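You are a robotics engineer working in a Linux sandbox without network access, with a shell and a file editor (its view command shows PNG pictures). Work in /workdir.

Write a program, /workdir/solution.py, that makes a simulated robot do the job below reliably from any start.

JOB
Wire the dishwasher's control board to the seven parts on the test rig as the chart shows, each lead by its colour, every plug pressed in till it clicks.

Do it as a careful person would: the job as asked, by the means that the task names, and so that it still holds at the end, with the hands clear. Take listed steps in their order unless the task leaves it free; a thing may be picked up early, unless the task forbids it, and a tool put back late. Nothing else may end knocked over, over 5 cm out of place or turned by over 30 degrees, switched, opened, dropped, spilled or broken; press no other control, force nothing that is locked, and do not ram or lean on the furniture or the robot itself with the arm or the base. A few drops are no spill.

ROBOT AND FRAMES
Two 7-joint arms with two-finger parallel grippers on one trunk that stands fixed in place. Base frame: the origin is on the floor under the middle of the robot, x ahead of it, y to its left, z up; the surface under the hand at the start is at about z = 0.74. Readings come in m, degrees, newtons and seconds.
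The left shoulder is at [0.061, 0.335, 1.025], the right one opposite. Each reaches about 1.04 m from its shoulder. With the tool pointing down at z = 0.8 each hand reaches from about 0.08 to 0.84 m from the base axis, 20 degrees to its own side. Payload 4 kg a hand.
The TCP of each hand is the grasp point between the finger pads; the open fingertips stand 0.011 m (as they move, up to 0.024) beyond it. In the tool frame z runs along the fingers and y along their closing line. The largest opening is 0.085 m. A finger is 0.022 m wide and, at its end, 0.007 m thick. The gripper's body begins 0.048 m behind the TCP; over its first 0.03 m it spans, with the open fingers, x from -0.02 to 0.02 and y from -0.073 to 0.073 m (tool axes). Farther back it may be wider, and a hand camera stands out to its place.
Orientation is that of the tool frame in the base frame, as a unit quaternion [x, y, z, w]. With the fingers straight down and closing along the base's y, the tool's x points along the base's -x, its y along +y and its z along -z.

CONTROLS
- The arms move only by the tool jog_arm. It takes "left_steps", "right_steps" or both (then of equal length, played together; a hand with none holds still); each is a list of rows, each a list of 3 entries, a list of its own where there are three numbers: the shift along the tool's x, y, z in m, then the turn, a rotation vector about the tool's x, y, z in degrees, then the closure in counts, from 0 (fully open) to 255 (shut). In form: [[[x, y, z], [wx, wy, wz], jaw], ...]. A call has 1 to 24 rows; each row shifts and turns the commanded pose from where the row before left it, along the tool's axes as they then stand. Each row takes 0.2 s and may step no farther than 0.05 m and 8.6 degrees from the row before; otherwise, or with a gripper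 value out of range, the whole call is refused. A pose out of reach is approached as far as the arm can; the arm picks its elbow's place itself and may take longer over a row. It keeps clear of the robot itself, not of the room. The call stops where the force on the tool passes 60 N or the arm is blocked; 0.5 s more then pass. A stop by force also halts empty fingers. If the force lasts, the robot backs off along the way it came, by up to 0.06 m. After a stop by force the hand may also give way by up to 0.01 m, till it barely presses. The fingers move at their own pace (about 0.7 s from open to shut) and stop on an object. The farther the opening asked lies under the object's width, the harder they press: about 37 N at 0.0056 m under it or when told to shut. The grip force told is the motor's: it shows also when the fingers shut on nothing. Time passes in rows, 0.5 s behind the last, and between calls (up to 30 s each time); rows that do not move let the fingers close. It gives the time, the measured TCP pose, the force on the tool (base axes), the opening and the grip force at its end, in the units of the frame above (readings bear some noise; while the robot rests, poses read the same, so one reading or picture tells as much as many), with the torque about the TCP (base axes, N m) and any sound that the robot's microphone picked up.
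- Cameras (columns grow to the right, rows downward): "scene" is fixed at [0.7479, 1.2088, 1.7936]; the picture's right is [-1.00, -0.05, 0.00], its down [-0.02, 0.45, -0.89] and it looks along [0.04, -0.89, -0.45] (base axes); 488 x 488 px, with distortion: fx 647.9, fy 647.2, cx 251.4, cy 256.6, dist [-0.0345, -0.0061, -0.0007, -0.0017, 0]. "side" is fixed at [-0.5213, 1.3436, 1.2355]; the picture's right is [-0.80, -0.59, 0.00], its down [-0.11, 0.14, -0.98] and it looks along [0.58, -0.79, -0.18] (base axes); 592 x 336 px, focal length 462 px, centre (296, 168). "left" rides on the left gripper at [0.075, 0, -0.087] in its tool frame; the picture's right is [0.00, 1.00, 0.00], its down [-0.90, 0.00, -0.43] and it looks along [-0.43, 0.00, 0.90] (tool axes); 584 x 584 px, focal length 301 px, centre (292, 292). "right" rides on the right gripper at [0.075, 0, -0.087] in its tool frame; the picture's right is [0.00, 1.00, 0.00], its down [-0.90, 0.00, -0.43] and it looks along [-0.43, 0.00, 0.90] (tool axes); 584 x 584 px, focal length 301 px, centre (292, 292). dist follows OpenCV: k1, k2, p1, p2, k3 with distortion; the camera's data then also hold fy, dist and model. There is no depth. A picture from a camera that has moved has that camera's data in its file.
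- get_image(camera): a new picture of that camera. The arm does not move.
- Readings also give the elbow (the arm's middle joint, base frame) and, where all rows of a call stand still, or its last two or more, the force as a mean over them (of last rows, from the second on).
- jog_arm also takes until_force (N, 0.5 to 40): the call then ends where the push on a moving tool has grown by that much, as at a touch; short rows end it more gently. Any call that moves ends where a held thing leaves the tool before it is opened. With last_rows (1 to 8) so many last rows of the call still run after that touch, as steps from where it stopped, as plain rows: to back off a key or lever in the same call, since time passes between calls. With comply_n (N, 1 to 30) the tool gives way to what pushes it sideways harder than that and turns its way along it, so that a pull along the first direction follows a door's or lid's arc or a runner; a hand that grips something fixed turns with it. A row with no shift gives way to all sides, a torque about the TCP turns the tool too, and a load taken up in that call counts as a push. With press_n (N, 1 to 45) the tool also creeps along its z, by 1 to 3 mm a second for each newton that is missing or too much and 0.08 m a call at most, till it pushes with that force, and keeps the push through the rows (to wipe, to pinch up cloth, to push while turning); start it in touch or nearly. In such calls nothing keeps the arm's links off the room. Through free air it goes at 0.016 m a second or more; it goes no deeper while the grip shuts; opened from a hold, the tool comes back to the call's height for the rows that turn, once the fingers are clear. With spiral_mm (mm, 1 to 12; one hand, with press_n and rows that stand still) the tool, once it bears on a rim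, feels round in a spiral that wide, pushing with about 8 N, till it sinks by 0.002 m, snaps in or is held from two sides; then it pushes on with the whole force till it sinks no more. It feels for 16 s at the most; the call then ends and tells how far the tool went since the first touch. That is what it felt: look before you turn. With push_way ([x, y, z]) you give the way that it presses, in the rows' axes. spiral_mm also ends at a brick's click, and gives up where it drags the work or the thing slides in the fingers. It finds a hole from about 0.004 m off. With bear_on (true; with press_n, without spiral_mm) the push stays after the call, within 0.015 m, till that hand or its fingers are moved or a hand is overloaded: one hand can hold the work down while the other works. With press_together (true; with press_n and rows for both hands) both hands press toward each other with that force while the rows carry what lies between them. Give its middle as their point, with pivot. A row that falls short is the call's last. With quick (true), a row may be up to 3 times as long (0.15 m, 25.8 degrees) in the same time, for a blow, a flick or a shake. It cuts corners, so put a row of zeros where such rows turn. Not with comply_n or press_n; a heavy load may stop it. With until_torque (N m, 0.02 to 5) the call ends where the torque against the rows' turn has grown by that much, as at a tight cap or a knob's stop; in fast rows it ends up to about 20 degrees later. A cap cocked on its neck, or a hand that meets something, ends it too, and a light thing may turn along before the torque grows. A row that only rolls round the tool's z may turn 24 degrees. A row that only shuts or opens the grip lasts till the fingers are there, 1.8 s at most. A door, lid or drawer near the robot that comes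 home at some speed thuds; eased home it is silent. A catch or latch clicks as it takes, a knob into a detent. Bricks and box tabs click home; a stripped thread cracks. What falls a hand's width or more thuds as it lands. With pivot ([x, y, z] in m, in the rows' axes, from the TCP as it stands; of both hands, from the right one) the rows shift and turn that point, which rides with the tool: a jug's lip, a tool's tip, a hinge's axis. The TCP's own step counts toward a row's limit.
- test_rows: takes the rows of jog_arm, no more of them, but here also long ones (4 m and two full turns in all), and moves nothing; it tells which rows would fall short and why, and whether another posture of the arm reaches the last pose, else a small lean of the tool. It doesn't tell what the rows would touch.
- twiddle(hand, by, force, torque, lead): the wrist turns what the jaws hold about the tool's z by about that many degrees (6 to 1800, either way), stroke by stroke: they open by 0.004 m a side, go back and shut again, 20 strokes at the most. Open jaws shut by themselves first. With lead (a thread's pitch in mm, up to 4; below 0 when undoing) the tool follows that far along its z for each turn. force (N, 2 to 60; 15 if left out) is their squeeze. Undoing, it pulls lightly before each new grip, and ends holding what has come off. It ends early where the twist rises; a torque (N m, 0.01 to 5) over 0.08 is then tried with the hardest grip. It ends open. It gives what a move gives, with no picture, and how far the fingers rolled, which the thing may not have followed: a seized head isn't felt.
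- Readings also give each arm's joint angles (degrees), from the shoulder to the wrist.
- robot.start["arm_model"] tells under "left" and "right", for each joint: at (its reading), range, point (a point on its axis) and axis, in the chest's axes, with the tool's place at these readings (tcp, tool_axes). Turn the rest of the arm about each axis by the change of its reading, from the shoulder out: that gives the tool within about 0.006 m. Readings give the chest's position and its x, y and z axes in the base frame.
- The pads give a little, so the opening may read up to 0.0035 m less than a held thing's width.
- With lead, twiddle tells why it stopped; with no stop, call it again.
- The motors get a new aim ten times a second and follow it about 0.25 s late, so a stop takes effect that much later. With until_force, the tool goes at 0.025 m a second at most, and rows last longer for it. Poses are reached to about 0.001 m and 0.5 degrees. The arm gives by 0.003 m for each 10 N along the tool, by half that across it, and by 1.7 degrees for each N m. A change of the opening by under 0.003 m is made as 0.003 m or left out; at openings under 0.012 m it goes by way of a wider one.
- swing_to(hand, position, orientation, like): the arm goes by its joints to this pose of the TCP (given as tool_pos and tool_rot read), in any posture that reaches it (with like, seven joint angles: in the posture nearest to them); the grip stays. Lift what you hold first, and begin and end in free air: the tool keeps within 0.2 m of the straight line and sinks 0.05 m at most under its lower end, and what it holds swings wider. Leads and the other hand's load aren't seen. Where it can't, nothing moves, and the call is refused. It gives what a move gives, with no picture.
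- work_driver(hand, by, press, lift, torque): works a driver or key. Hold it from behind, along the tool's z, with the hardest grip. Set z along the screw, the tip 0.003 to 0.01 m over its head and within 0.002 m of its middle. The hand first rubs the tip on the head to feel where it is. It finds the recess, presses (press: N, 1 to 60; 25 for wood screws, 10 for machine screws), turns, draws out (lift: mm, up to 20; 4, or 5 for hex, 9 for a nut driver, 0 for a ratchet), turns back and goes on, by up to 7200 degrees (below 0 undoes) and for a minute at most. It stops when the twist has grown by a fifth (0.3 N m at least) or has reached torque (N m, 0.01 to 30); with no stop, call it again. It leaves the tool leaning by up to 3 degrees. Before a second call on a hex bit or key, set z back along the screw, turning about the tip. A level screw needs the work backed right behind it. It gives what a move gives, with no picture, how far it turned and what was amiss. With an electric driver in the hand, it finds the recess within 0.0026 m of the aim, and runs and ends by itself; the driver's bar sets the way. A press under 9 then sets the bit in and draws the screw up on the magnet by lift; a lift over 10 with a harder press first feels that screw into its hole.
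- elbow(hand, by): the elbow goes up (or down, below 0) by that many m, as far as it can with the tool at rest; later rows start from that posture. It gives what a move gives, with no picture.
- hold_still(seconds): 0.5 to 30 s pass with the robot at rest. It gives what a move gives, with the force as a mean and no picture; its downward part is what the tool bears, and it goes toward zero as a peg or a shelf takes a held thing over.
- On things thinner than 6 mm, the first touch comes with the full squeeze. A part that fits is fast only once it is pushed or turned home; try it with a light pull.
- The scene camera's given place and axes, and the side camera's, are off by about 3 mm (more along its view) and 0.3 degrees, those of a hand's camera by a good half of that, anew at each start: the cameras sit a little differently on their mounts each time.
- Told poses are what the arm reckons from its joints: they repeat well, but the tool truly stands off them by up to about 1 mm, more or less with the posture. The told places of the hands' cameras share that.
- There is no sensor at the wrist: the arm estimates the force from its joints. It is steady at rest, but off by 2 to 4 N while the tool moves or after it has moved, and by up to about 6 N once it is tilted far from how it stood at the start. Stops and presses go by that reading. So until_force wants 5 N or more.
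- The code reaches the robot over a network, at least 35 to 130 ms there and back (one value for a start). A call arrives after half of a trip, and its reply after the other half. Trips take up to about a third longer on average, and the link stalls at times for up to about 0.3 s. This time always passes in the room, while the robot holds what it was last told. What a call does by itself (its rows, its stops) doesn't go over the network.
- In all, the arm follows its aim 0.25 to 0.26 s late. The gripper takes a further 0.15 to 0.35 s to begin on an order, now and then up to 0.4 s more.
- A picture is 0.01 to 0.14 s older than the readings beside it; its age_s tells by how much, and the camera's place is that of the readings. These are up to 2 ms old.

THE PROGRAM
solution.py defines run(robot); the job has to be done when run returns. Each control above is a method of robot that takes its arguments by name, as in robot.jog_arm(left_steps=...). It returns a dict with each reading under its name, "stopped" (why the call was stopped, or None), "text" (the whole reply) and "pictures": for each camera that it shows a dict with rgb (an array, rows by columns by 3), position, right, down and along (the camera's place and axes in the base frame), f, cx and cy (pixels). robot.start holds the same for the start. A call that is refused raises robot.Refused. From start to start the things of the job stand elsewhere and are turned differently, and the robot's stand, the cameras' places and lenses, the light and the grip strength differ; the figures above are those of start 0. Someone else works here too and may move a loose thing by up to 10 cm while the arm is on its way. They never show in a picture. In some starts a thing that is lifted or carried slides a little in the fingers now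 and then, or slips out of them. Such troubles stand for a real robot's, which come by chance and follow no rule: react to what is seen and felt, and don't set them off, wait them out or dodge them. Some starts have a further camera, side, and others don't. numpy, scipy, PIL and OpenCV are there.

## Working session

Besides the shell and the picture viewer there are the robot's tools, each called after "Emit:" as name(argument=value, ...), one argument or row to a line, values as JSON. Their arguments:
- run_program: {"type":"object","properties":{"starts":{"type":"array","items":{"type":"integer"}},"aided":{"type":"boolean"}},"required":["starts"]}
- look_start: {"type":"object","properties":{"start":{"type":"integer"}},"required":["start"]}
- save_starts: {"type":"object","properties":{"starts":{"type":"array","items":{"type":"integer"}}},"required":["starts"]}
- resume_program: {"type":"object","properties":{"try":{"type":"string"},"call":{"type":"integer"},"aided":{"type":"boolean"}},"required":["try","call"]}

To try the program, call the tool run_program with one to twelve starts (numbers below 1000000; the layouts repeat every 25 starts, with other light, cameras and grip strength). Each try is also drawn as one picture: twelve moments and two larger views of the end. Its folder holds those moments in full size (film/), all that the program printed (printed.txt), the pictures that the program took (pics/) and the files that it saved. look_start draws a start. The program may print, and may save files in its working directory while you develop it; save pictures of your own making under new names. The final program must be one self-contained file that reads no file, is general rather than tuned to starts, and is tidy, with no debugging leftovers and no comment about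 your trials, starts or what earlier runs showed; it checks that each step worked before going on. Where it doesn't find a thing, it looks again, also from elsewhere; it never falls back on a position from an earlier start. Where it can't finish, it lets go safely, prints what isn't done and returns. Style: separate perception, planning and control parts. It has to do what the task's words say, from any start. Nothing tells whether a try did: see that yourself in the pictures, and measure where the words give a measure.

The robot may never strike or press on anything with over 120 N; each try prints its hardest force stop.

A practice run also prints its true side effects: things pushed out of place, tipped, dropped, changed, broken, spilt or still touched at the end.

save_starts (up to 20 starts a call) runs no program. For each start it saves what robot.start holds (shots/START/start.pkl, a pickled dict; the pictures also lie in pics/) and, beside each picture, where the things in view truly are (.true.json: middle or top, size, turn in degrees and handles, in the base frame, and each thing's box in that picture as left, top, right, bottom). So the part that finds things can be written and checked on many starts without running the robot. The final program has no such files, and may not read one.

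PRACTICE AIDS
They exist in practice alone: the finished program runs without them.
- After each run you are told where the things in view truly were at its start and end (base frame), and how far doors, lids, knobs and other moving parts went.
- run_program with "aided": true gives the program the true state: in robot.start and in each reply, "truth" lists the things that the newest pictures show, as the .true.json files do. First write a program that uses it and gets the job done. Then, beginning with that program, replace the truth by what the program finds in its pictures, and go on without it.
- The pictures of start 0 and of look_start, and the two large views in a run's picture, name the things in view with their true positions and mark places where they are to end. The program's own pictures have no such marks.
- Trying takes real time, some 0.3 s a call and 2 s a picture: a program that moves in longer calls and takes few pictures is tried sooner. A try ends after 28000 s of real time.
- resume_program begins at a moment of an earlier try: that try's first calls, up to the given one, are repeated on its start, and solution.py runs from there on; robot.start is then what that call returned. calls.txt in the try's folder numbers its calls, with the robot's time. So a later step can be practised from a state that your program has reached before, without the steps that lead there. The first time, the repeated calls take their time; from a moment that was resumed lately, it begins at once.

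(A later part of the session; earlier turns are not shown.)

```bash
cd /workdir; cat build.sh; wc -l src/*.py
```

```text
#!/bin/bash
# build.sh [final]
cd /workdir
if [ "$1" = final ]; then cat src/[a-f]_*.py > solution.py; else cat src/[a-f]_*.py src/z_dev.py $1 > solution.py; fi
python3 -c "import solution" && wc -l solution.py
   54 src/a_base.py
   52 src/b_model.py
  348 src/c_percept.py
  152 src/d_plan.py
  130 src/e_control.py
  382 src/f_task.py
   71 src/z_dev.py
 1189 total
```

```bash
cd /workdir; cat src/a_base.py src/b_model.py
```

```text
from contextlib import suppress

import cv2
import numpy as np
from scipy.spatial.transform import Rotation

# ======================================================================================
# Geometry
# ======================================================================================

X, Y, Z = np.eye(3)


def turn(vector):
    """Rotation matrix (or matrices) of rotation vectors in degrees."""
    return Rotation.from_rotvec(vector, degrees=True).as_matrix()


def rotvec(matrix):
    return Rotation.from_matrix(matrix).as_rotvec(degrees=True)


def unit(v):
    return v / np.linalg.norm(v, axis=-1, keepdims=True)


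class Pose:
    """A frame: origin p and axes R (as columns)."""

    def __init__(self, p=(0, 0, 0), R=np.eye(3)):
        self.p, self.R = np.array(p, float), np.array(R, float)

    def __matmul__(self, other):
        return Pose(self.p + self.R @ other.p, self.R @ other.R)

    def inv(self):
        return Pose(-self.R.T @ self.p, self.R.T)

    def apply(self, points):
        return np.asarray(points) @ self.R.T + self.p

    def shifted(self, by):
        """The frame moved along the base's axes."""
        return Pose(self.p + by, self.R)

    def along(self, by):
        """The frame moved along its own axes."""
        return Pose(self.apply(by), self.R)

    def distance(self, other):
        return np.linalg.norm(self.p - other.p)

    def angle(self, other):
        return np.linalg.norm(rotvec(self.R.T @ other.R))


# ======================================================================================
# What is known of the job, the parts and the hands (m, degrees)
# ======================================================================================

# The rig's frame: origin in the mouth of J4, x towards the parts, y towards J1.
SOCKETS = {f"J{i}": (0.0, (4 - i) * 0.046, 0.0) for i in range(1, 8)}
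SOCKETS.update({
    "door latch": (0.100, 0.15, -0.006), "flow meter": (0.100, 0.05, -0.006),
    "dispenser": (0.100, -0.05, -0.006), "water valve": (0.100, -0.15, -0.006),
    "drain pump": (0.175, 0.12, -0.006), "heater": (0.175, 0.0, -0.006), "dry fan": (0.175, -0.12, -0.006),
})
SLOT = np.array([0.0036, 0.0056])       # half sizes of a socket's dark mouth
RIG_HEIGHT = 0.780                      # about; measured at every start
TRAY_BELOW_RIG = 0.036

# The wiring chart, in the order of work. The slack of the leads to the front row stands up in
# loops that lean to the right, so those go in from right to left; the long leads follow.
CHART = {
    "purple": ("dispenser", "J7"), "orange": ("water valve", "J6"), "green": ("flow meter", "J5"),
    "yellow": ("door latch", "J2"), "blue": ("drain pump", "J1"), "red": ("heater", "J3"), "black": ("dry fan", "J4"),
}
# Hue, its tolerance, and the least saturation.
HUES = {"red": (3, 11, 0.45), "orange": (21, 9, 0.55), "yellow": (48, 13, 0.42),
        "green": (124, 28, 0.30), "blue": (226, 20, 0.30), "purple": (281, 25, 0.30)}

# A plug's frame: origin in the middle of the body's front face, x through its thickness,
# y along its width, z out of its nose. Boxes are (middle, half sizes).
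BODY = np.array([[0, 0, -0.0114], [0.0057, 0.0083, 0.0114]])
NOSE = np.array([[0, 0, 0.0047], [0.0028, 0.0053, 0.0047]])
UPRIGHT = turn(180 * X)                 # a plug's axes as it goes into a socket

# Edges of one half of the open gripper as its own camera should show them:
# two ends (pixels from the picture's middle, at 301.3 px focal length) and their depths.
OUTLINE = np.array([[-109.0, 50.2, -104.9, 70.6, 0.120, 0.124], [-104.2, 86.8, -134.8, 156.1, 0.122, 0.094],
                    [-150.4, 179.7, -128.8, 231.1, 0.065, 0.055], [-64.1, 199.5, -44.0, 199.5, 0.065, 0.065],
                    [-185.3, 105.0, -156.2, 66.5, 0.098, 0.108], [-106.6, 227.0, -79.2, 213.0, 0.063, 0.066]])
OUTLINE_FOCAL = 301.3
TIP = 0.0245                            # the nearly shut fingertips, beyond the TCP


def gripper_boxes(gap):
    """The gripper at this opening as boxes in its tool frame."""
    tip = TIP - 0.0135 * (gap / 0.085) ** 2
    boxes = [[[0, 0, -0.064], [0.014, 0.04, 0.016]]]
    for side in (-1, 1):
        boxes += [[[0, side * (gap / 2 + 0.004), tip - 0.019], [0.011, 0.004, 0.019]],
                  [[0, side * (gap / 2 + 0.011), tip - 0.026], [0.007, 0.004, 0.02]],
                  [[0, side * (gap / 2 + 0.012), tip - 0.052], [0.015, 0.012, 0.018]],
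                  [[0, side * (gap / 4 + 0.038), tip - 0.072], [0.009, 0.033 - gap / 4, 0.03]]]
    return np.array(boxes)
```

```bash
cd /workdir; cat src/c_percept.py src/d_plan.py
```

```text
# ======================================================================================
# Perception
# ======================================================================================

def search(score, spread, rounds=9, count=160):
    """Cross-entropy search round zero for the offset that scores best: (offset, score)."""
    rng = np.random.default_rng(0)
    spread = np.array(spread, float)
    elite = np.zeros((1, len(spread)))
    tries = rng.standard_normal((6 * count, len(spread)))
    for _ in range(rounds):
        tries = np.vstack([tries, elite[:3]])
        elite = tries[np.argsort(-score(tries * spread))[:count // 8]]
        covariance = 1.4 * np.atleast_2d(np.cov(elite.T)) + 1e-7 * np.eye(len(spread))
        tries = rng.multivariate_normal(elite.mean(0), covariance, count)
    best = elite.mean(0) * spread
    return best, float(score(best[None])[0])


def sample(image, uv):
    """The image between its pixels; zero outside it."""
    flat = uv.reshape(len(uv), -1, 2).astype(np.float32)
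    return cv2.remap(image, flat, None, cv2.INTER_LINEAR).reshape(uv.shape[:-1] + image.shape[2:])


def ramp(value, low, high):
    return np.clip((value - low) / (high - low), 0, 1)


def camera_offset(pictures):
    """Where a hand camera truly sits, in its told axes, from the outline of the open gripper."""
    brightest = np.max([p["rgb"].max(2) for p in pictures], axis=0)
    grey = cv2.GaussianBlur(np.minimum(brightest, 130).astype(np.float32), (0, 0), 0.7)
    ends = [np.c_[OUTLINE[:, i:i + 2] / OUTLINE_FOCAL, np.ones(len(OUTLINE))] * OUTLINE[:, [4 + i // 2]] for i in (0, 2)]
    points = np.linspace(*ends, 8, axis=1).reshape(-1, 3)
    outward = np.repeat(unit(OUTLINE[:, 2:4] - OUTLINE[:, :2])[:, ::-1] * [1.2, -1.2], 8, axis=0)
    points, outward = np.vstack([points, points * [-1, 1, 1]]), np.vstack([outward, outward * [-1, 1]])
    middle = np.array([pictures[0]["cx"], pictures[0]["cy"]]) - 0.5

    def score(offsets):
        q = points - offsets[:, None]
        uv = middle + pictures[0]["f"] * q[..., :2] / q[..., 2:]
        return (sample(grey, uv + outward) - sample(grey, uv - outward)).mean(1)

    offset, contrast = search(score, [0.0015, 0.0015, 0.0025], count=240)
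    return offset if contrast > 25 else np.zeros(3)


class View:
    """A hand camera's picture, its true place, and how far off the grippers are in it."""

    def __init__(self, picture, offset, grippers):
        axes = np.array([picture["right"], picture["down"], picture["along"]]).T
        self.camera = Pose(picture["position"], axes).along(offset)
        self.f, self.middle = picture["f"], np.array([picture["cx"], picture["cy"]]) - 0.5
        self.rgb = cv2.GaussianBlur(picture["rgb"].astype(np.float32) / 255, (0, 0), 0.6)
        self.hue, self.saturation, self.value = cv2.split(cv2.cvtColor(self.rgb, cv2.COLOR_RGB2HSV))
        self.gripper_depth = self._depth_of(grippers)

    def project(self, points):
        q = (points - self.camera.p) @ self.camera.R
        return self.middle + self.f * q[..., :2] / np.maximum(q[..., 2:], 0.01)

    def depth(self, point):
        return (point - self.camera.p) @ self.camera.R[:, 2]

    def _depth_of(self, grippers):
        height, width = self.value.shape
        u, v = np.meshgrid(np.arange(0, width, 2) + 0.5, np.arange(0, height, 2) + 0.5)
        rays = np.stack([(u - self.middle[0]) / self.f, (v - self.middle[1]) / self.f, np.ones_like(u)])
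        depth = np.full(u.shape, 9, np.float32)
        for pose, gap in grippers:
            eye = pose.inv() @ self.camera
            slowness = (1 / (np.tensordot(eye.R, rays, 1) + 1e-12)).astype(np.float32)
            for middle, half in gripper_boxes(gap):
                a, b = (np.float32(middle + s * half - eye.p)[:, None, None] * slowness for s in (-1, 1))
                enter, leave = np.minimum(a, b).max(0), np.maximum(a, b).min(0)
                depth = np.where((enter < leave) & (enter > 0), np.minimum(depth, enter), depth)
        return cv2.resize(depth, (width, height), interpolation=cv2.INTER_NEAREST)

    def clear(self, depth=5.0, margin=2):
        """1 where no gripper stands nearer than this depth."""
        return cv2.erode(np.float32(self.gripper_depth > depth), np.ones((2 * margin + 1,) * 2))

    def coloured(self, colour, depth):
        """How much each pixel looks like a lead of this colour at about this depth, 0 to 1."""
        if colour == "black":
            around = cv2.medianBlur(np.uint8(self.value * 255), 2 * int(0.03 * self.f / max(depth, 0.1)) + 1) / np.float32(255)
            dark = np.maximum(ramp(self.value / (around + 0.01), 0.92, 0.62), ramp(self.value, 0.24, 0.14))
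            return dark * ramp(self.value, 0.55, 0.4) * ramp(self.saturation * self.value, 0.14, 0.08)
        hue, tolerance, least = HUES[colour]
        off = np.abs((self.hue - hue + 180) % 360 - 180)
        return (ramp(off, 1.3 * tolerance, 0.7 * tolerance) * ramp(self.saturation, least - 0.08, least + 0.1)
                * ramp(self.saturation * self.value, 0.05, 0.13))

    def pale(self):
        """How much each pixel looks like a plug's white nose."""
        return ramp(self.saturation, 0.45, 0.3) * ramp(self.value, 0.15, 0.4)


class Plan:
    """A grid over the table, to look at pictures from straight above (rows along x, columns along y)."""

    def __init__(self, cell, height, low=(0.45, -1.0), high=(1.0, 0.25)):
        self.cell = cell
        x, y = np.meshgrid(*(np.arange(a, b, cell) for a, b in zip(low, high)), indexing="ij")
        self.points = np.dstack([x, y, np.full_like(x, height)])

    def of(self, view, image):
        return sample(image, view.project(self.points))

    def mean(self, image, offsets, yaw=0.0):
        """For every cell, the image's mean at these offsets from it, turned by yaw."""
        shifts = np.rint(np.array(offsets)[:, :2] @ turn(Z * yaw)[:2, :2].T / self.cell).astype(int)
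        return sum(np.roll(image, -shift, (0, 1)) for shift in shifts) / len(shifts)


def grid(xs, ys):
    """All pairs of these millimetre values, in metres."""
    return [(x / 1000, y / 1000) for x in xs for y in ys]


# ---- the rig

OPEN_MOUTH = 0.38                       # the least contrast of a socket with nothing in it


def spot_rig(view, names):
    """The rig's rough pose: where the most dark mouths in bright frames fall on these sockets."""
    plan = Plan(0.0015, RIG_HEIGHT - 0.003)
    grey = plan.of(view, view.value)
    frame = np.min([plan.mean(grey, grid([s * 6], (-4.5, 0, 4.5))) for s in (-1, 1)]
                   + [plan.mean(grey, grid((-3, 0, 3), [s * 9])) for s in (-1, 1)], axis=0)
    mouths = ramp((frame - plan.mean(grey, grid((-1.5, 1.5), (-3, 0, 3)))) / (frame + 0.1), 0.05, 0.4)
    mouths = cv2.GaussianBlur(cv2.dilate(mouths, np.ones((2, 2))), (0, 0), 0.8)
    best = (-1.0, None)
    for yaw in np.arange(-30, 30.1, 1.0):
        votes = plan.mean(mouths, [SOCKETS[name] for name in names], yaw)
        if votes.max() > best[0]:
            x, y, _ = plan.points[np.unravel_index(votes.argmax(), votes.shape)]
            best = (votes.max(), Pose([x, y, RIG_HEIGHT], turn(Z * yaw)))
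    return best[1]


def mouth_contrast(views, middles, axes):
    """How dark the sockets' mouths are against their frames: (tries, sockets), the best of the views' mean."""
    rim = np.array([[s, t] for s in (-1, 1) for t in (-0.6, 0, 0.6)] + [[t, s] for s in (-1, 1) for t in (-0.5, 0.5)])
    across = np.trunc(rim)
    rings = np.array([rim * SLOT + across * gap for gap in (-0.0020, -0.0008, 0.0008, 0.0020)])
    points = middles[:, :, None, None] + np.einsum("nij,rkj->nrki", axes[:, :, :2], rings)[:, None]
    total = weight = 0
    for view, image in views:
        grey, clear = np.moveaxis(sample(image, view.project(points)), -1, 0)
        inner, outer = grey[:, :, :2].mean(2), grey[:, :, 2:].mean(2)
        seen = clear.min(2)
        total = total + (seen * (outer - inner) / (outer + 0.1)).mean(-1)
        weight = weight + seen.mean(-1)
    return total / np.maximum(weight, 1)


def fit_rig(views, rig, names, spread):
    """The rig's pose refined on these sockets (spread: x, y, z, yaw), and each one's contrast."""
    views = [(view, np.dstack([view.value, view.clear()])) for view in views]
    places = np.array([SOCKETS[name] for name in names])

    def contrast(offsets):
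        axes = turn(offsets[:, 3:] * Z) @ rig.R
        middles = rig.p + offsets[:, None, :3] + places @ axes.transpose(0, 2, 1)
        return mouth_contrast(views, middles, axes)

    offset, _ = search(lambda o: contrast(o).sum(1) - 0.1 * ((o / spread) ** 2).sum(1), spread, rounds=8, count=100)
    return Pose(rig.p + offset[:3], turn(offset[3] * Z) @ rig.R), contrast(offset[None])[0]


# ---- plugs

def box_edges(box):
    """A box's twelve edges: points along each, and the outward axes of its two faces."""
    middle, half = box
    points, faces = [], []
    for k in range(3):
        along, a, b = np.roll(np.eye(3), -k, axis=0)
        for s, t in ((-1, -1), (-1, 1), (1, -1), (1, 1)):
            points.append([middle + half * (s * a + t * b + f * along) for f in (-0.75, -0.25, 0.25, 0.75)])
            faces.append([s * a, t * b])
    return np.array(points), np.array(faces)


class PlugEvidence:
    """Tells how well a plug of one colour, at given poses, matches one view."""

    EDGES = [box_edges(BODY), box_edges(NOSE)]
    CORD = np.array([[0, 0, z] for z in (-0.027, -0.031, -0.035)])

    def __init__(self, view, colour, near):
        self.view, self.spill = view, 0.5 if colour == "black" else 0.85
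        clear = view.clear() if colour == "black" else view.clear(view.depth(near) - 0.004, 1)
        self.images = [np.dstack([view.rgb, view.coloured(colour, view.depth(near))]), np.dstack([view.rgb, view.pale()])]
        self.clear = [clear, view.clear(view.depth(near), 0)]

    def outline(self, part, p, R):
        """The mean contrast along the outline of the body (0) or the nose (1)."""
        points, faces = self.EDGES[part]
        eye = np.einsum("nij,ni->nj", R, self.view.camera.p - p)
        facing = np.einsum("efj,nej->nef", faces, eye[:, None] - points[:, 0]) > 0
        edges = np.argsort(facing[..., 0] == facing[..., 1], axis=1, kind="stable")[:, :6]
        on_outline = np.take_along_axis(facing[..., 0] != facing[..., 1], edges, 1)
        uv = self.view.project(p[:, None, None] + points[edges] @ R.transpose(0, 2, 1)[:, None])
        along = uv[:, :, -1] - uv[:, :, 0]
        length = np.linalg.norm(along, axis=-1) * on_outline
        centre = self.view.project(p + R @ (BODY, NOSE)[part][0])
        outward = unit(along[..., ::-1] * [1, -1] + 1e-9)
        outward = (outward * np.sign((outward * (uv[:, :, 0] - centre[:, None])).sum(-1))[..., None])[:, :, None]
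        scale = self.view.f / self.view.depth(p[0])
        total = 0
        for step in (1.0, max(1.8, 0.0016 * scale)):
            inner, outer = (sample(self.images[part], uv + s * step * outward) for s in (-1, 1))
            jump = np.abs(inner[..., :3] - outer[..., :3]).max(-1)
            match = inner[..., 3] * (0.1 + jump / (jump + 0.1))
            if part == 0:
                match = match * (1 - self.spill * outer[..., 3]) - 0.25 * (1 - inner[..., 3])
            total = total + (match * sample(self.clear[part], uv)).mean(-1)
        return (total * length).sum(1) / (2 * length.sum(1) + 1e-9)

    def __call__(self, p, R):
        uv = self.view.project(p[:, None] + self.CORD @ R.transpose(0, 2, 1))
        cord = (sample(self.images[0], uv)[..., 3] * sample(self.clear[0], uv)).mean(1)
        return self.outline(0, p, R) + 0.4 * self.outline(1, p, R) + 0.12 * cord


def fit_plug(views, colour, guess, shift, twist, stiffness=0.01):
    """The pose near the guess that matches the views best, and the match (about 1 in clear sight).

    shift and twist tell how far it may lie off along and about the guess's own axes."""
    evidence = [PlugEvidence(view, colour, guess.apply(BODY[0])) for view in views]
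    spread = np.r_[shift, twist] + 1e-6

    def poses(offsets):
        R = guess.R @ turn(offsets[:, 3:])
        return guess.apply(BODY[0] + offsets[:, :3]) - R @ BODY[0], R

    def match(offsets):
        return np.mean([e(*poses(offsets)) for e in evidence], axis=0)

    offset, _ = search(lambda o: match(o) - stiffness * ((o / spread) ** 2).sum(1), spread, rounds=10)
    p, R = poses(offset[None])
    return Pose(p[0], R[0]), float(match(offset[None])[0])


def lying(place, yaw):
    """The frame of a plug that lies flat, its nose towards yaw."""
    nose = turn(Z * yaw) @ X
    return Pose(place, np.array([-Z, np.cross(nose, -Z), nose]).T)


def spot_plugs(view, colour, height, allowed, count=3):
    """Rough poses of what looks most like lying plugs of this colour, where allowed(points) holds."""
    plan = Plan(0.002, height, low=(0.5, -0.96), high=(0.94, 0.2))
    clear = view.clear()
    body = plan.of(view, cv2.GaussianBlur(view.coloured(colour, view.camera.p[2] - height) * clear, (0, 0), 0.7))
    bright = plan.of(view, view.value * view.pale())
    least_nose = 0.0 if colour == "black" else 0.3
    responses = []
    yaws = np.arange(0, 360, 10)
    for yaw in yaws:
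        def stands_out(image, inner, *around):
            return plan.mean(image, inner, yaw) - np.max([plan.mean(image, a, yaw) for a in around], axis=0)

        block = stands_out(body, grid((-8, 0, 8), (-5, 5)), *(grid((-8, 0, 8), [y]) for y in (-15, 15)))
        cord = stands_out(body, grid((-20, -26, -32), [0]), *(grid((-20, -26, -32), [y]) for y in (-8, 8)))
        nose = stands_out(bright, grid([17], (-2, 2)), *(grid([x], [y]) for x, y in ((17, -12), (17, 12), (29, 0), (4, 0))))
        responses.append(ramp(block, -0.1, 1) * (0.2 + ramp(cord, 0, 1)) * (least_nose + ramp(nose, 0.03, 0.3)))
    best = np.max(responses, axis=0) * allowed(plan.points)
    found = []
    while len(found) < count and best.max() > 0.03:
        cell = np.unravel_index(best.argmax(), best.shape)
        middle = plan.points[cell]
        found.append(lying(middle, yaws[np.argmax([r[cell] for r in responses])]).along(-BODY[0]))
        best[np.linalg.norm(plan.points - middle, axis=-1) < 0.02] = 0
    return found


def lying_plugs(view, colour, height, allowed):
    """The plugs of this colour that lie at this height where allowed(points) holds."""
    black = colour == "black"
    fits = [fit_plug([view], colour, guess, [0, 0.002, 0.002], [8, 0, 0])
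            for guess in spot_plugs(view, colour, height, allowed, 6 if black else 3)]
    least = max([0.72 if black else 0.48] + [0.75 * match for _, match in fits])
    return [plug for plug, match in fits if match >= least]


def spot_in_space(views, colour, middle, reach, count):
    """The places, within this reach of the middle, where all the views show a lump of this colour."""
    points = middle + np.stack(np.meshgrid(*(np.arange(-r, r, 0.004) for r in reach), indexing="ij"), -1)
    votes = 1.0
    for view in views:
        scale = view.f / view.depth(middle)
        seen = view.coloured(colour, view.depth(middle)) * view.clear()
        lumps = cv2.GaussianBlur(seen, (0, 0), 0.0035 * scale) - 0.7 * cv2.GaussianBlur(seen, (0, 0), 0.012 * scale)
        votes = votes * np.maximum(sample(lumps, view.project(points)), 0)
    found = []
    while len(found) < count and votes.max() > 0.15 ** len(views):
        found.append(points[np.unravel_index(votes.argmax(), votes.shape)])
        votes[np.linalg.norm(points - found[-1], axis=-1) < 0.018] = 0
    return found


def hanging_plug(views, colour, expected):
    """The plug that hangs by its cord somewhere about this place, however it is turned; or None."""
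    middle = expected - BODY[0]
    places = [middle] + spot_in_space(views, colour, middle, (0.13, 0.09, 0.08), 6 if colour == "black" else 2)
    fits = [fit_plug(views, colour, Pose(place, turn(yaw * Z) @ UPRIGHT).along(-BODY[0]), [0.003] * 3, [16, 16, 20])
            for place in places for yaw in (0, -60, 60)]
    plug, match = fit_plug(views, colour, max(fits, key=lambda fit: fit[1])[0], [0.0015] * 3, [6, 6, 10])
    return plug if match > 0.5 else None


def shows_plug(view, colour, plug):
    """Whether the view shows this colour where a plug with this frame has its body."""
    uv = view.project(plug.apply([[0, y, z] for y in (-0.004, 0.004) for z in (-0.01, -0.015, -0.02)]))[None]
    return (sample(view.coloured(colour, view.depth(plug.p)), uv) * sample(view.clear(), uv)).mean() > 0.5


def follow_rig(view, rig, seated):
    """The rig's pose now, from its free sockets; seated tells the colours in the others."""
    free = [name for name in SOCKETS if name not in seated]
    clear = view.clear()

    def in_sight(pose, names):
        return [name for name in names if sample(clear, view.project(pose.apply([[SOCKETS[name]]]))).all()]

    def refined(pose):
        mouths, names = 0, in_sight(pose, free)
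        if names:
            fitted, contrast = fit_rig([view], pose, names, [0.003, 0.003, 1e-6, 0.6 if len(names) > 3 else 1e-6])
            if np.median(contrast) > OPEN_MOUTH:
                pose, mouths = fitted, sum(contrast > OPEN_MOUTH)
        plugs = sum(shows_plug(view, colour, pose @ Pose(SOCKETS[name], UPRIGHT)) for name, colour in seated.items())
        return mouths + plugs, pose

    found = [refined(rig)]
    if free and found[0][0] <= len(in_sight(rig, SOCKETS)) / 2:
        rough = spot_rig(view, free)
        agreeing, pose = refined(rough.shifted(Z * (rig.p[2] - rough.p[2])))
        found.append((agreeing - 2, pose))
    return max(found, key=lambda fit: fit[0])[1]


# ======================================================================================
# Planning
# ======================================================================================

OPEN, ROUND_HANGING, ROUND_BODY, ROUND_NOSE, ROUND_CORD, SHUT = 0, 150, 165, 185, 232, 255  # closures
BODY_GAP, NOSE_GAP = (0.0145, 0.0190), (0.0040, 0.0075)     # openings on a well held plug
SUNK = 0.005                            # a plug at most this high over its seat stands in the socket
SLANT = 33                              # of the right hand to a plug that it is to press in
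WORKING = UPRIGHT @ turn(SLANT * Y)     # the right hand then; its camera looks straight down
CAMERA = Pose([0.075, 0, -0.087])       # in the tool frame
SHOULDER = {"left": np.array([0.061, 0.335, 1.025]), "right": np.array([0.061, -0.335, 1.025])}
WRIST, WRIST_REACH = 0.31, 0.712        # the wrist's distance behind the TCP, and its reach
CRUISE = 0.96                           # a height at which fingertips clear the plugged leads
LOW_ELBOW = 0.95                        # below this a forearm comes near the table
# Where each tool waits, high and out of the way, and its arm's working posture there, elbow up.
PARKED = {"left": Pose([0.56, 0.25, 1.07], UPRIGHT @ np.array([-Z, -X, Y]).T),
          "right": Pose([0.58, -0.39, 1.05], UPRIGHT @ turn(10 * Y))}
POSTURE = {"left": [-27, 51, -5, 82, 110, -104, -43], "right": [-15, 23, -11, 78, 4, 69, 4]}
HANGING = np.array([0.047, 0, -0.244])  # a lead's free plug, from its upright one


def body_grasp(slant):
    """The right tool in a plug's frame, on the body's narrow sides, slant degrees off its length."""
    axes = turn(slant * Y)
    tips = -Z * (0.0025 + 0.011 * axes[0, 2]) + X * 0.004 * max(0, (slant - SLANT) / (90 - SLANT))
    return Pose(tips - TIP * axes[:, 2], axes)


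def nose_grasp(droop):
    """The left tool in a plug's frame, from the side, on the flats of the nose."""
    axes = turn(droop * -X) @ np.array([-Z, -X, Y]).T
    corner = 0.0015 * Z + (0.013 - 0.0003 * droop) * Y
    return Pose(corner - 0.011 * axes[:, 0] - TIP * axes[:, 2], axes)


CATCH = Pose(0.0015 * Z) @ nose_grasp(0)    # on a hanging plug, with a little more room


def reaches(pose, side):
    return np.linalg.norm(pose.apply(-WRIST * Z) - SHOULDER[side]) < WRIST_REACH


def within_reach(pose, side, axis=None):
    """The tool pose, turned about its fingertips (and this axis) till the wrist can get there."""
    tips = pose.apply(TIP * Z)
    if axis is None:
        axis = unit(np.cross(Z, SHOULDER[side] - tips))
    leaning = [Pose(tips, turn(axis * angle) @ pose.R).along(-TIP * Z) for angle in range(36)]
    return next((lean for lean in leaning if reaches(lean, side)), leaning[-1])


def top_grasp(plug):
    """The right tool on a lying plug; where it has to lean, its lower finger stays off the tray."""
    grasp = within_reach(plug @ body_grasp(90), "right")
    return grasp.shifted(Z * abs(grasp.R[2, 1]) * 0.012)


def facing_left(plug):
    """Of a plug's two frames, half a turn apart, the one whose y points away from the left hand."""
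    return plug if plug.R[1, 1] < 0 else plug @ Pose(R=turn(180 * Z))


def hanging_grasp(plug):
    """The left tool on a hanging plug's nose."""
    return within_reach(facing_left(plug) @ CATCH, "left", Z)


def presenting(plug, place, tool):
    """The shift and swivel of the right tool that bring the plug hanging from it to this place,
    turned as the left hand can take it best, and higher if that has to come from below."""
    def option(yaw):
        turned = facing_left(Pose(R=turn(yaw * Z) @ plug.R))
        from_below = max(0, turned.R[2, 1] - 0.1)
        move = Pose(place + Z * 0.26 * from_below, turn(yaw * Z)) @ Pose(-plug.p)
        cost = turned.angle(Pose(R=turn(8 * Z) @ UPRIGHT)) + 30 * from_below + 0.1 * abs(yaw) + 22 * (yaw != 0)
        return cost + 200 * (abs(heading(move @ tool)) > 80 or not reaches(move @ tool, "right")), move

    return min(map(option, range(-90, 91, 10)), key=lambda o: o[0])[1]


def looking_from(place):
    """The right tool's pose that puts its camera at this place, looking down."""
    return within_reach(Pose(place, WORKING) @ CAMERA.inv(), "right")


def heading(pose):
    """How far the right tool is rolled from its working attitude, the way round that its wrist can go."""
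    outward = pose.p - SHOULDER["right"]
    middle = np.degrees(np.arctan2(outward[1], outward[0]))
    return middle + (np.degrees(np.arctan2(pose.R[0, 1], -pose.R[1, 1])) - middle + 180) % 360 - 180


def raised(pose, height):
    """The right tool's pose at this height at least, drawn in as far as the arm needs."""
    pose = pose.shifted(Z * max(0, height - pose.p[2]))
    while not reaches(pose, "right"):
        pose = pose.shifted(0.005 * unit((SHOULDER["right"] - pose.p) * [1, 1, 0]))
    return pose


def halfway(start, goal):
    """The right tool between two poses."""
    z = unit(start.R[:, 2] + goal.R[:, 2])
    x = unit(np.cross(turn(Z * (heading(start) + heading(goal)) / 2) @ -Y, z))
    return Pose((start.p + goal.p) / 2, np.array([x, np.cross(z, x), z]).T)


def route(start, goal):
    """The right tool's way up, across and down."""
    way = [raised(start, CRUISE), raised(goal, CRUISE)]
    if abs(heading(goal) - heading(start)) > 120:
        way.insert(1, halfway(*way))
    return way + [goal]


def straight_rows(start, goal, count, jaw):
    """The rows of jog_arm that lead from one pose to another."""
    shift, twist = (goal.p - start.p) / count, rotvec(start.R.T @ goal.R) / count
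    return [[((start.R @ turn(twist * i)).T @ shift).tolist(), twist.tolist(), jaw] for i in range(count)]


class Layout:
    """The places of the work, which follow the rig."""

    def __init__(self, rig):
        self.rig = rig
        self.lying_height = rig.p[2] - TRAY_BELOW_RIG + BODY[1, 0]
        beside = rig.p[1] + 0.24
        self.regrip = Pose([0.61, beside, 1.10], turn(27 * Y) @ UPRIGHT)
        self.dangle = Pose([0.61, beside, 1.125], UPRIGHT)

    def seat(self, socket):
        """A plug's frame when it is home in this socket."""
        return self.rig @ Pose(SOCKETS[socket], UPRIGHT)

    def over_rig(self, side=0.0):
        """The right tool's pose for a look at all the sockets."""
        return looking_from(self.rig.apply([-0.03, side, 0.27]))

    def lookouts(self, first):
        """The right tool's poses for a search of the table, beginning near this place."""
        middle = self.rig.p[1]
        sides = [middle + offset for offset in (0.3, -0.33, 0.43, -0.46, 0)]
        ys = [np.clip(first[1], sides[3], sides[2])] + sorted(sides, key=lambda y: abs(y - first[1]))
        return [looking_from([x, y, 1.03]) for x, y in zip((0.57, 0.66) * 3, ys)]

    def off_rig(self, points):
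        """Whether these points lie on the table, clear of the rig and of the chart behind it."""
        local = self.rig.inv().apply(points)
        return (np.abs(local[..., 1]) > np.where(local[..., 0] < 0.23, 0.2, 0.25)) & (points[..., 0] > 0.53)
```

```bash
cd /workdir; cat src/e_control.py
```

```text
# ======================================================================================
# Control
# ======================================================================================

class Trouble(Exception):
    """A step did not work."""


class Hand:
    """One arm's latest readings and the plug that it holds: the right by the body, the left by the nose."""

    def __init__(self, side, ajar, gaps):
        self.side, self.ajar, self.gaps = side, ajar, gaps
        self.jaw = OPEN
        self.held = None                    # the plug's frame in the tool frame
        self.camera_offset = np.zeros(3)

    def read(self, reply):
        side = self.side
        self.pose = Pose(reply[side + "_tool_pos"], Rotation.from_quat(reply[side + "_tool_rot"]).as_matrix())
        self.joints, self.elbow = np.array(reply[side + "_joint angles"]), reply[side + "_elbow"]
        self.gap = reply[side + "_finger_gap"]
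        if not self.gaps[0] < self.gap < self.gaps[1]:
            self.held = None

    @property
    def plug(self):
        if not self.held:
            raise Trouble(f"the {self.side} hand has lost the plug")
        return self.pose @ self.held

    def placing(self, plug):
        """The tool pose that puts the held plug at this frame."""
        return plug @ self.plug.inv() @ self.pose


class Arms:
    """The robot's calls, in terms of poses in the base frame."""

    def __init__(self, robot):
        self.robot = robot
        self.left, self.right = self.hands = Hand("left", ROUND_NOSE, NOSE_GAP), Hand("right", ROUND_BODY, BODY_GAP)
        self.clicks = 0
        self.note(robot.start)

    def note(self, reply):
        for hand in self.hands:
            if hand.side + "_tool_pos" in reply:
                hand.read(reply)
        sounds = [line for line in reply["text"].splitlines() if line.startswith("heard")]
        self.clicks += any("snap" in line or "click" in line for line in sounds)
        return reply

    def call(self, control, **arguments):
        try:
            return self.note(getattr(self.robot, control)(**arguments))
        except self.robot.Refused as refusal:
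            raise Trouble(f"{control} was refused: {refusal}") from refusal

    def move(self, goals, step=0.04, swivel=7.5, **options):
        """Takes each hand straight to its pose, in step with the other, as far as the arms reach."""
        holding = [hand for hand in self.hands if hand.held]
        for _ in range(6):
            count = 1 + int(max(max(h.pose.distance(g) / step, h.pose.angle(g) / swivel) for h, g in goals.items()))
            steps = {h.side + "_steps": straight_rows(h.pose, g, count, h.jaw)[:24] for h, g in goals.items()}
            stopped = self.call("jog_arm", **steps, **options)["stopped"]
            false_alarm = stopped and "left the tool" in stopped and all(hand.held for hand in holding)
            if stopped and not false_alarm:
                raise Trouble(stopped)
            if count <= 24 and not stopped:
                break
        for hand in goals:
            if hand.elbow[2] < LOW_ELBOW:
                with suppress(Trouble):
                    self.call("elbow", hand=hand.side, by=0.15)

    def go(self, ways, within=0.006, **options):
        """Takes each hand through its list of poses, makes up for what is missing, and checks the arrival."""
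        def amiss(allowed):
            return {h: way[-1] for h, way in ways.items()
                    if h.pose.distance(way[-1]) > allowed or h.pose.angle(way[-1]) > 1 + 300 * allowed}

        for goals in zip(*ways.values()):
            self.move(dict(zip(ways, goals)), **options)
        for allowed in (within, 1.5 * within):
            if amiss(allowed):
                self.move(amiss(allowed), **options)
        if amiss(within + 0.003):
            raise Trouble("a pose is out of reach")

    def swing_home(self, hand):
        """Takes an empty hand to its parking place by the joints, and the arm into its working posture."""
        home = PARKED[hand.side]
        goal = dict(hand=hand.side, position=home.p.tolist(), orientation=Rotation.from_matrix(home.R).as_quat().tolist())
        try:
            self.call("swing_to", **goal, like=POSTURE[hand.side])
        except Trouble:
            self.call("swing_to", **goal)

    def stay(self, hand, rows=1, **options):
        self.call("jog_arm", **{hand.side + "_steps": [[[0, 0, 0], [0, 0, 0], hand.jaw]] * rows}, **options)

    def grip(self, hand, jaw):
        hand.jaw = jaw
        self.stay(hand)

    def clasp(self, hand, held):
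        """Shuts the hand on a plug that will then lie at this frame in it."""
        hand.held = held
        self.grip(hand, SHUT)
        if not hand.held:
            raise Trouble(f"the {hand.side} hand missed the plug")

    def let_go(self, hand, back):
        """Opens the hand and draws it back along its fingers, which hooks no lead."""
        if hand.jaw > hand.ajar:
            self.grip(hand, hand.ajar)
        self.move({hand: hand.pose.along(-back * Z)}, step=0.025)

    def press(self, hand, force, **options):
        """Pushes straight down with this force."""
        self.stay(hand, 6, press_n=force, push_way=(hand.pose.R.T @ -Z).tolist(), **options)

    def picture(self, hand):
        return self.call("get_image", camera=hand.side)["pictures"][hand.side]

    def view(self, hand, picture=None):
        return View(picture or self.picture(hand), hand.camera_offset, [(h.pose, h.gap) for h in self.hands])
```

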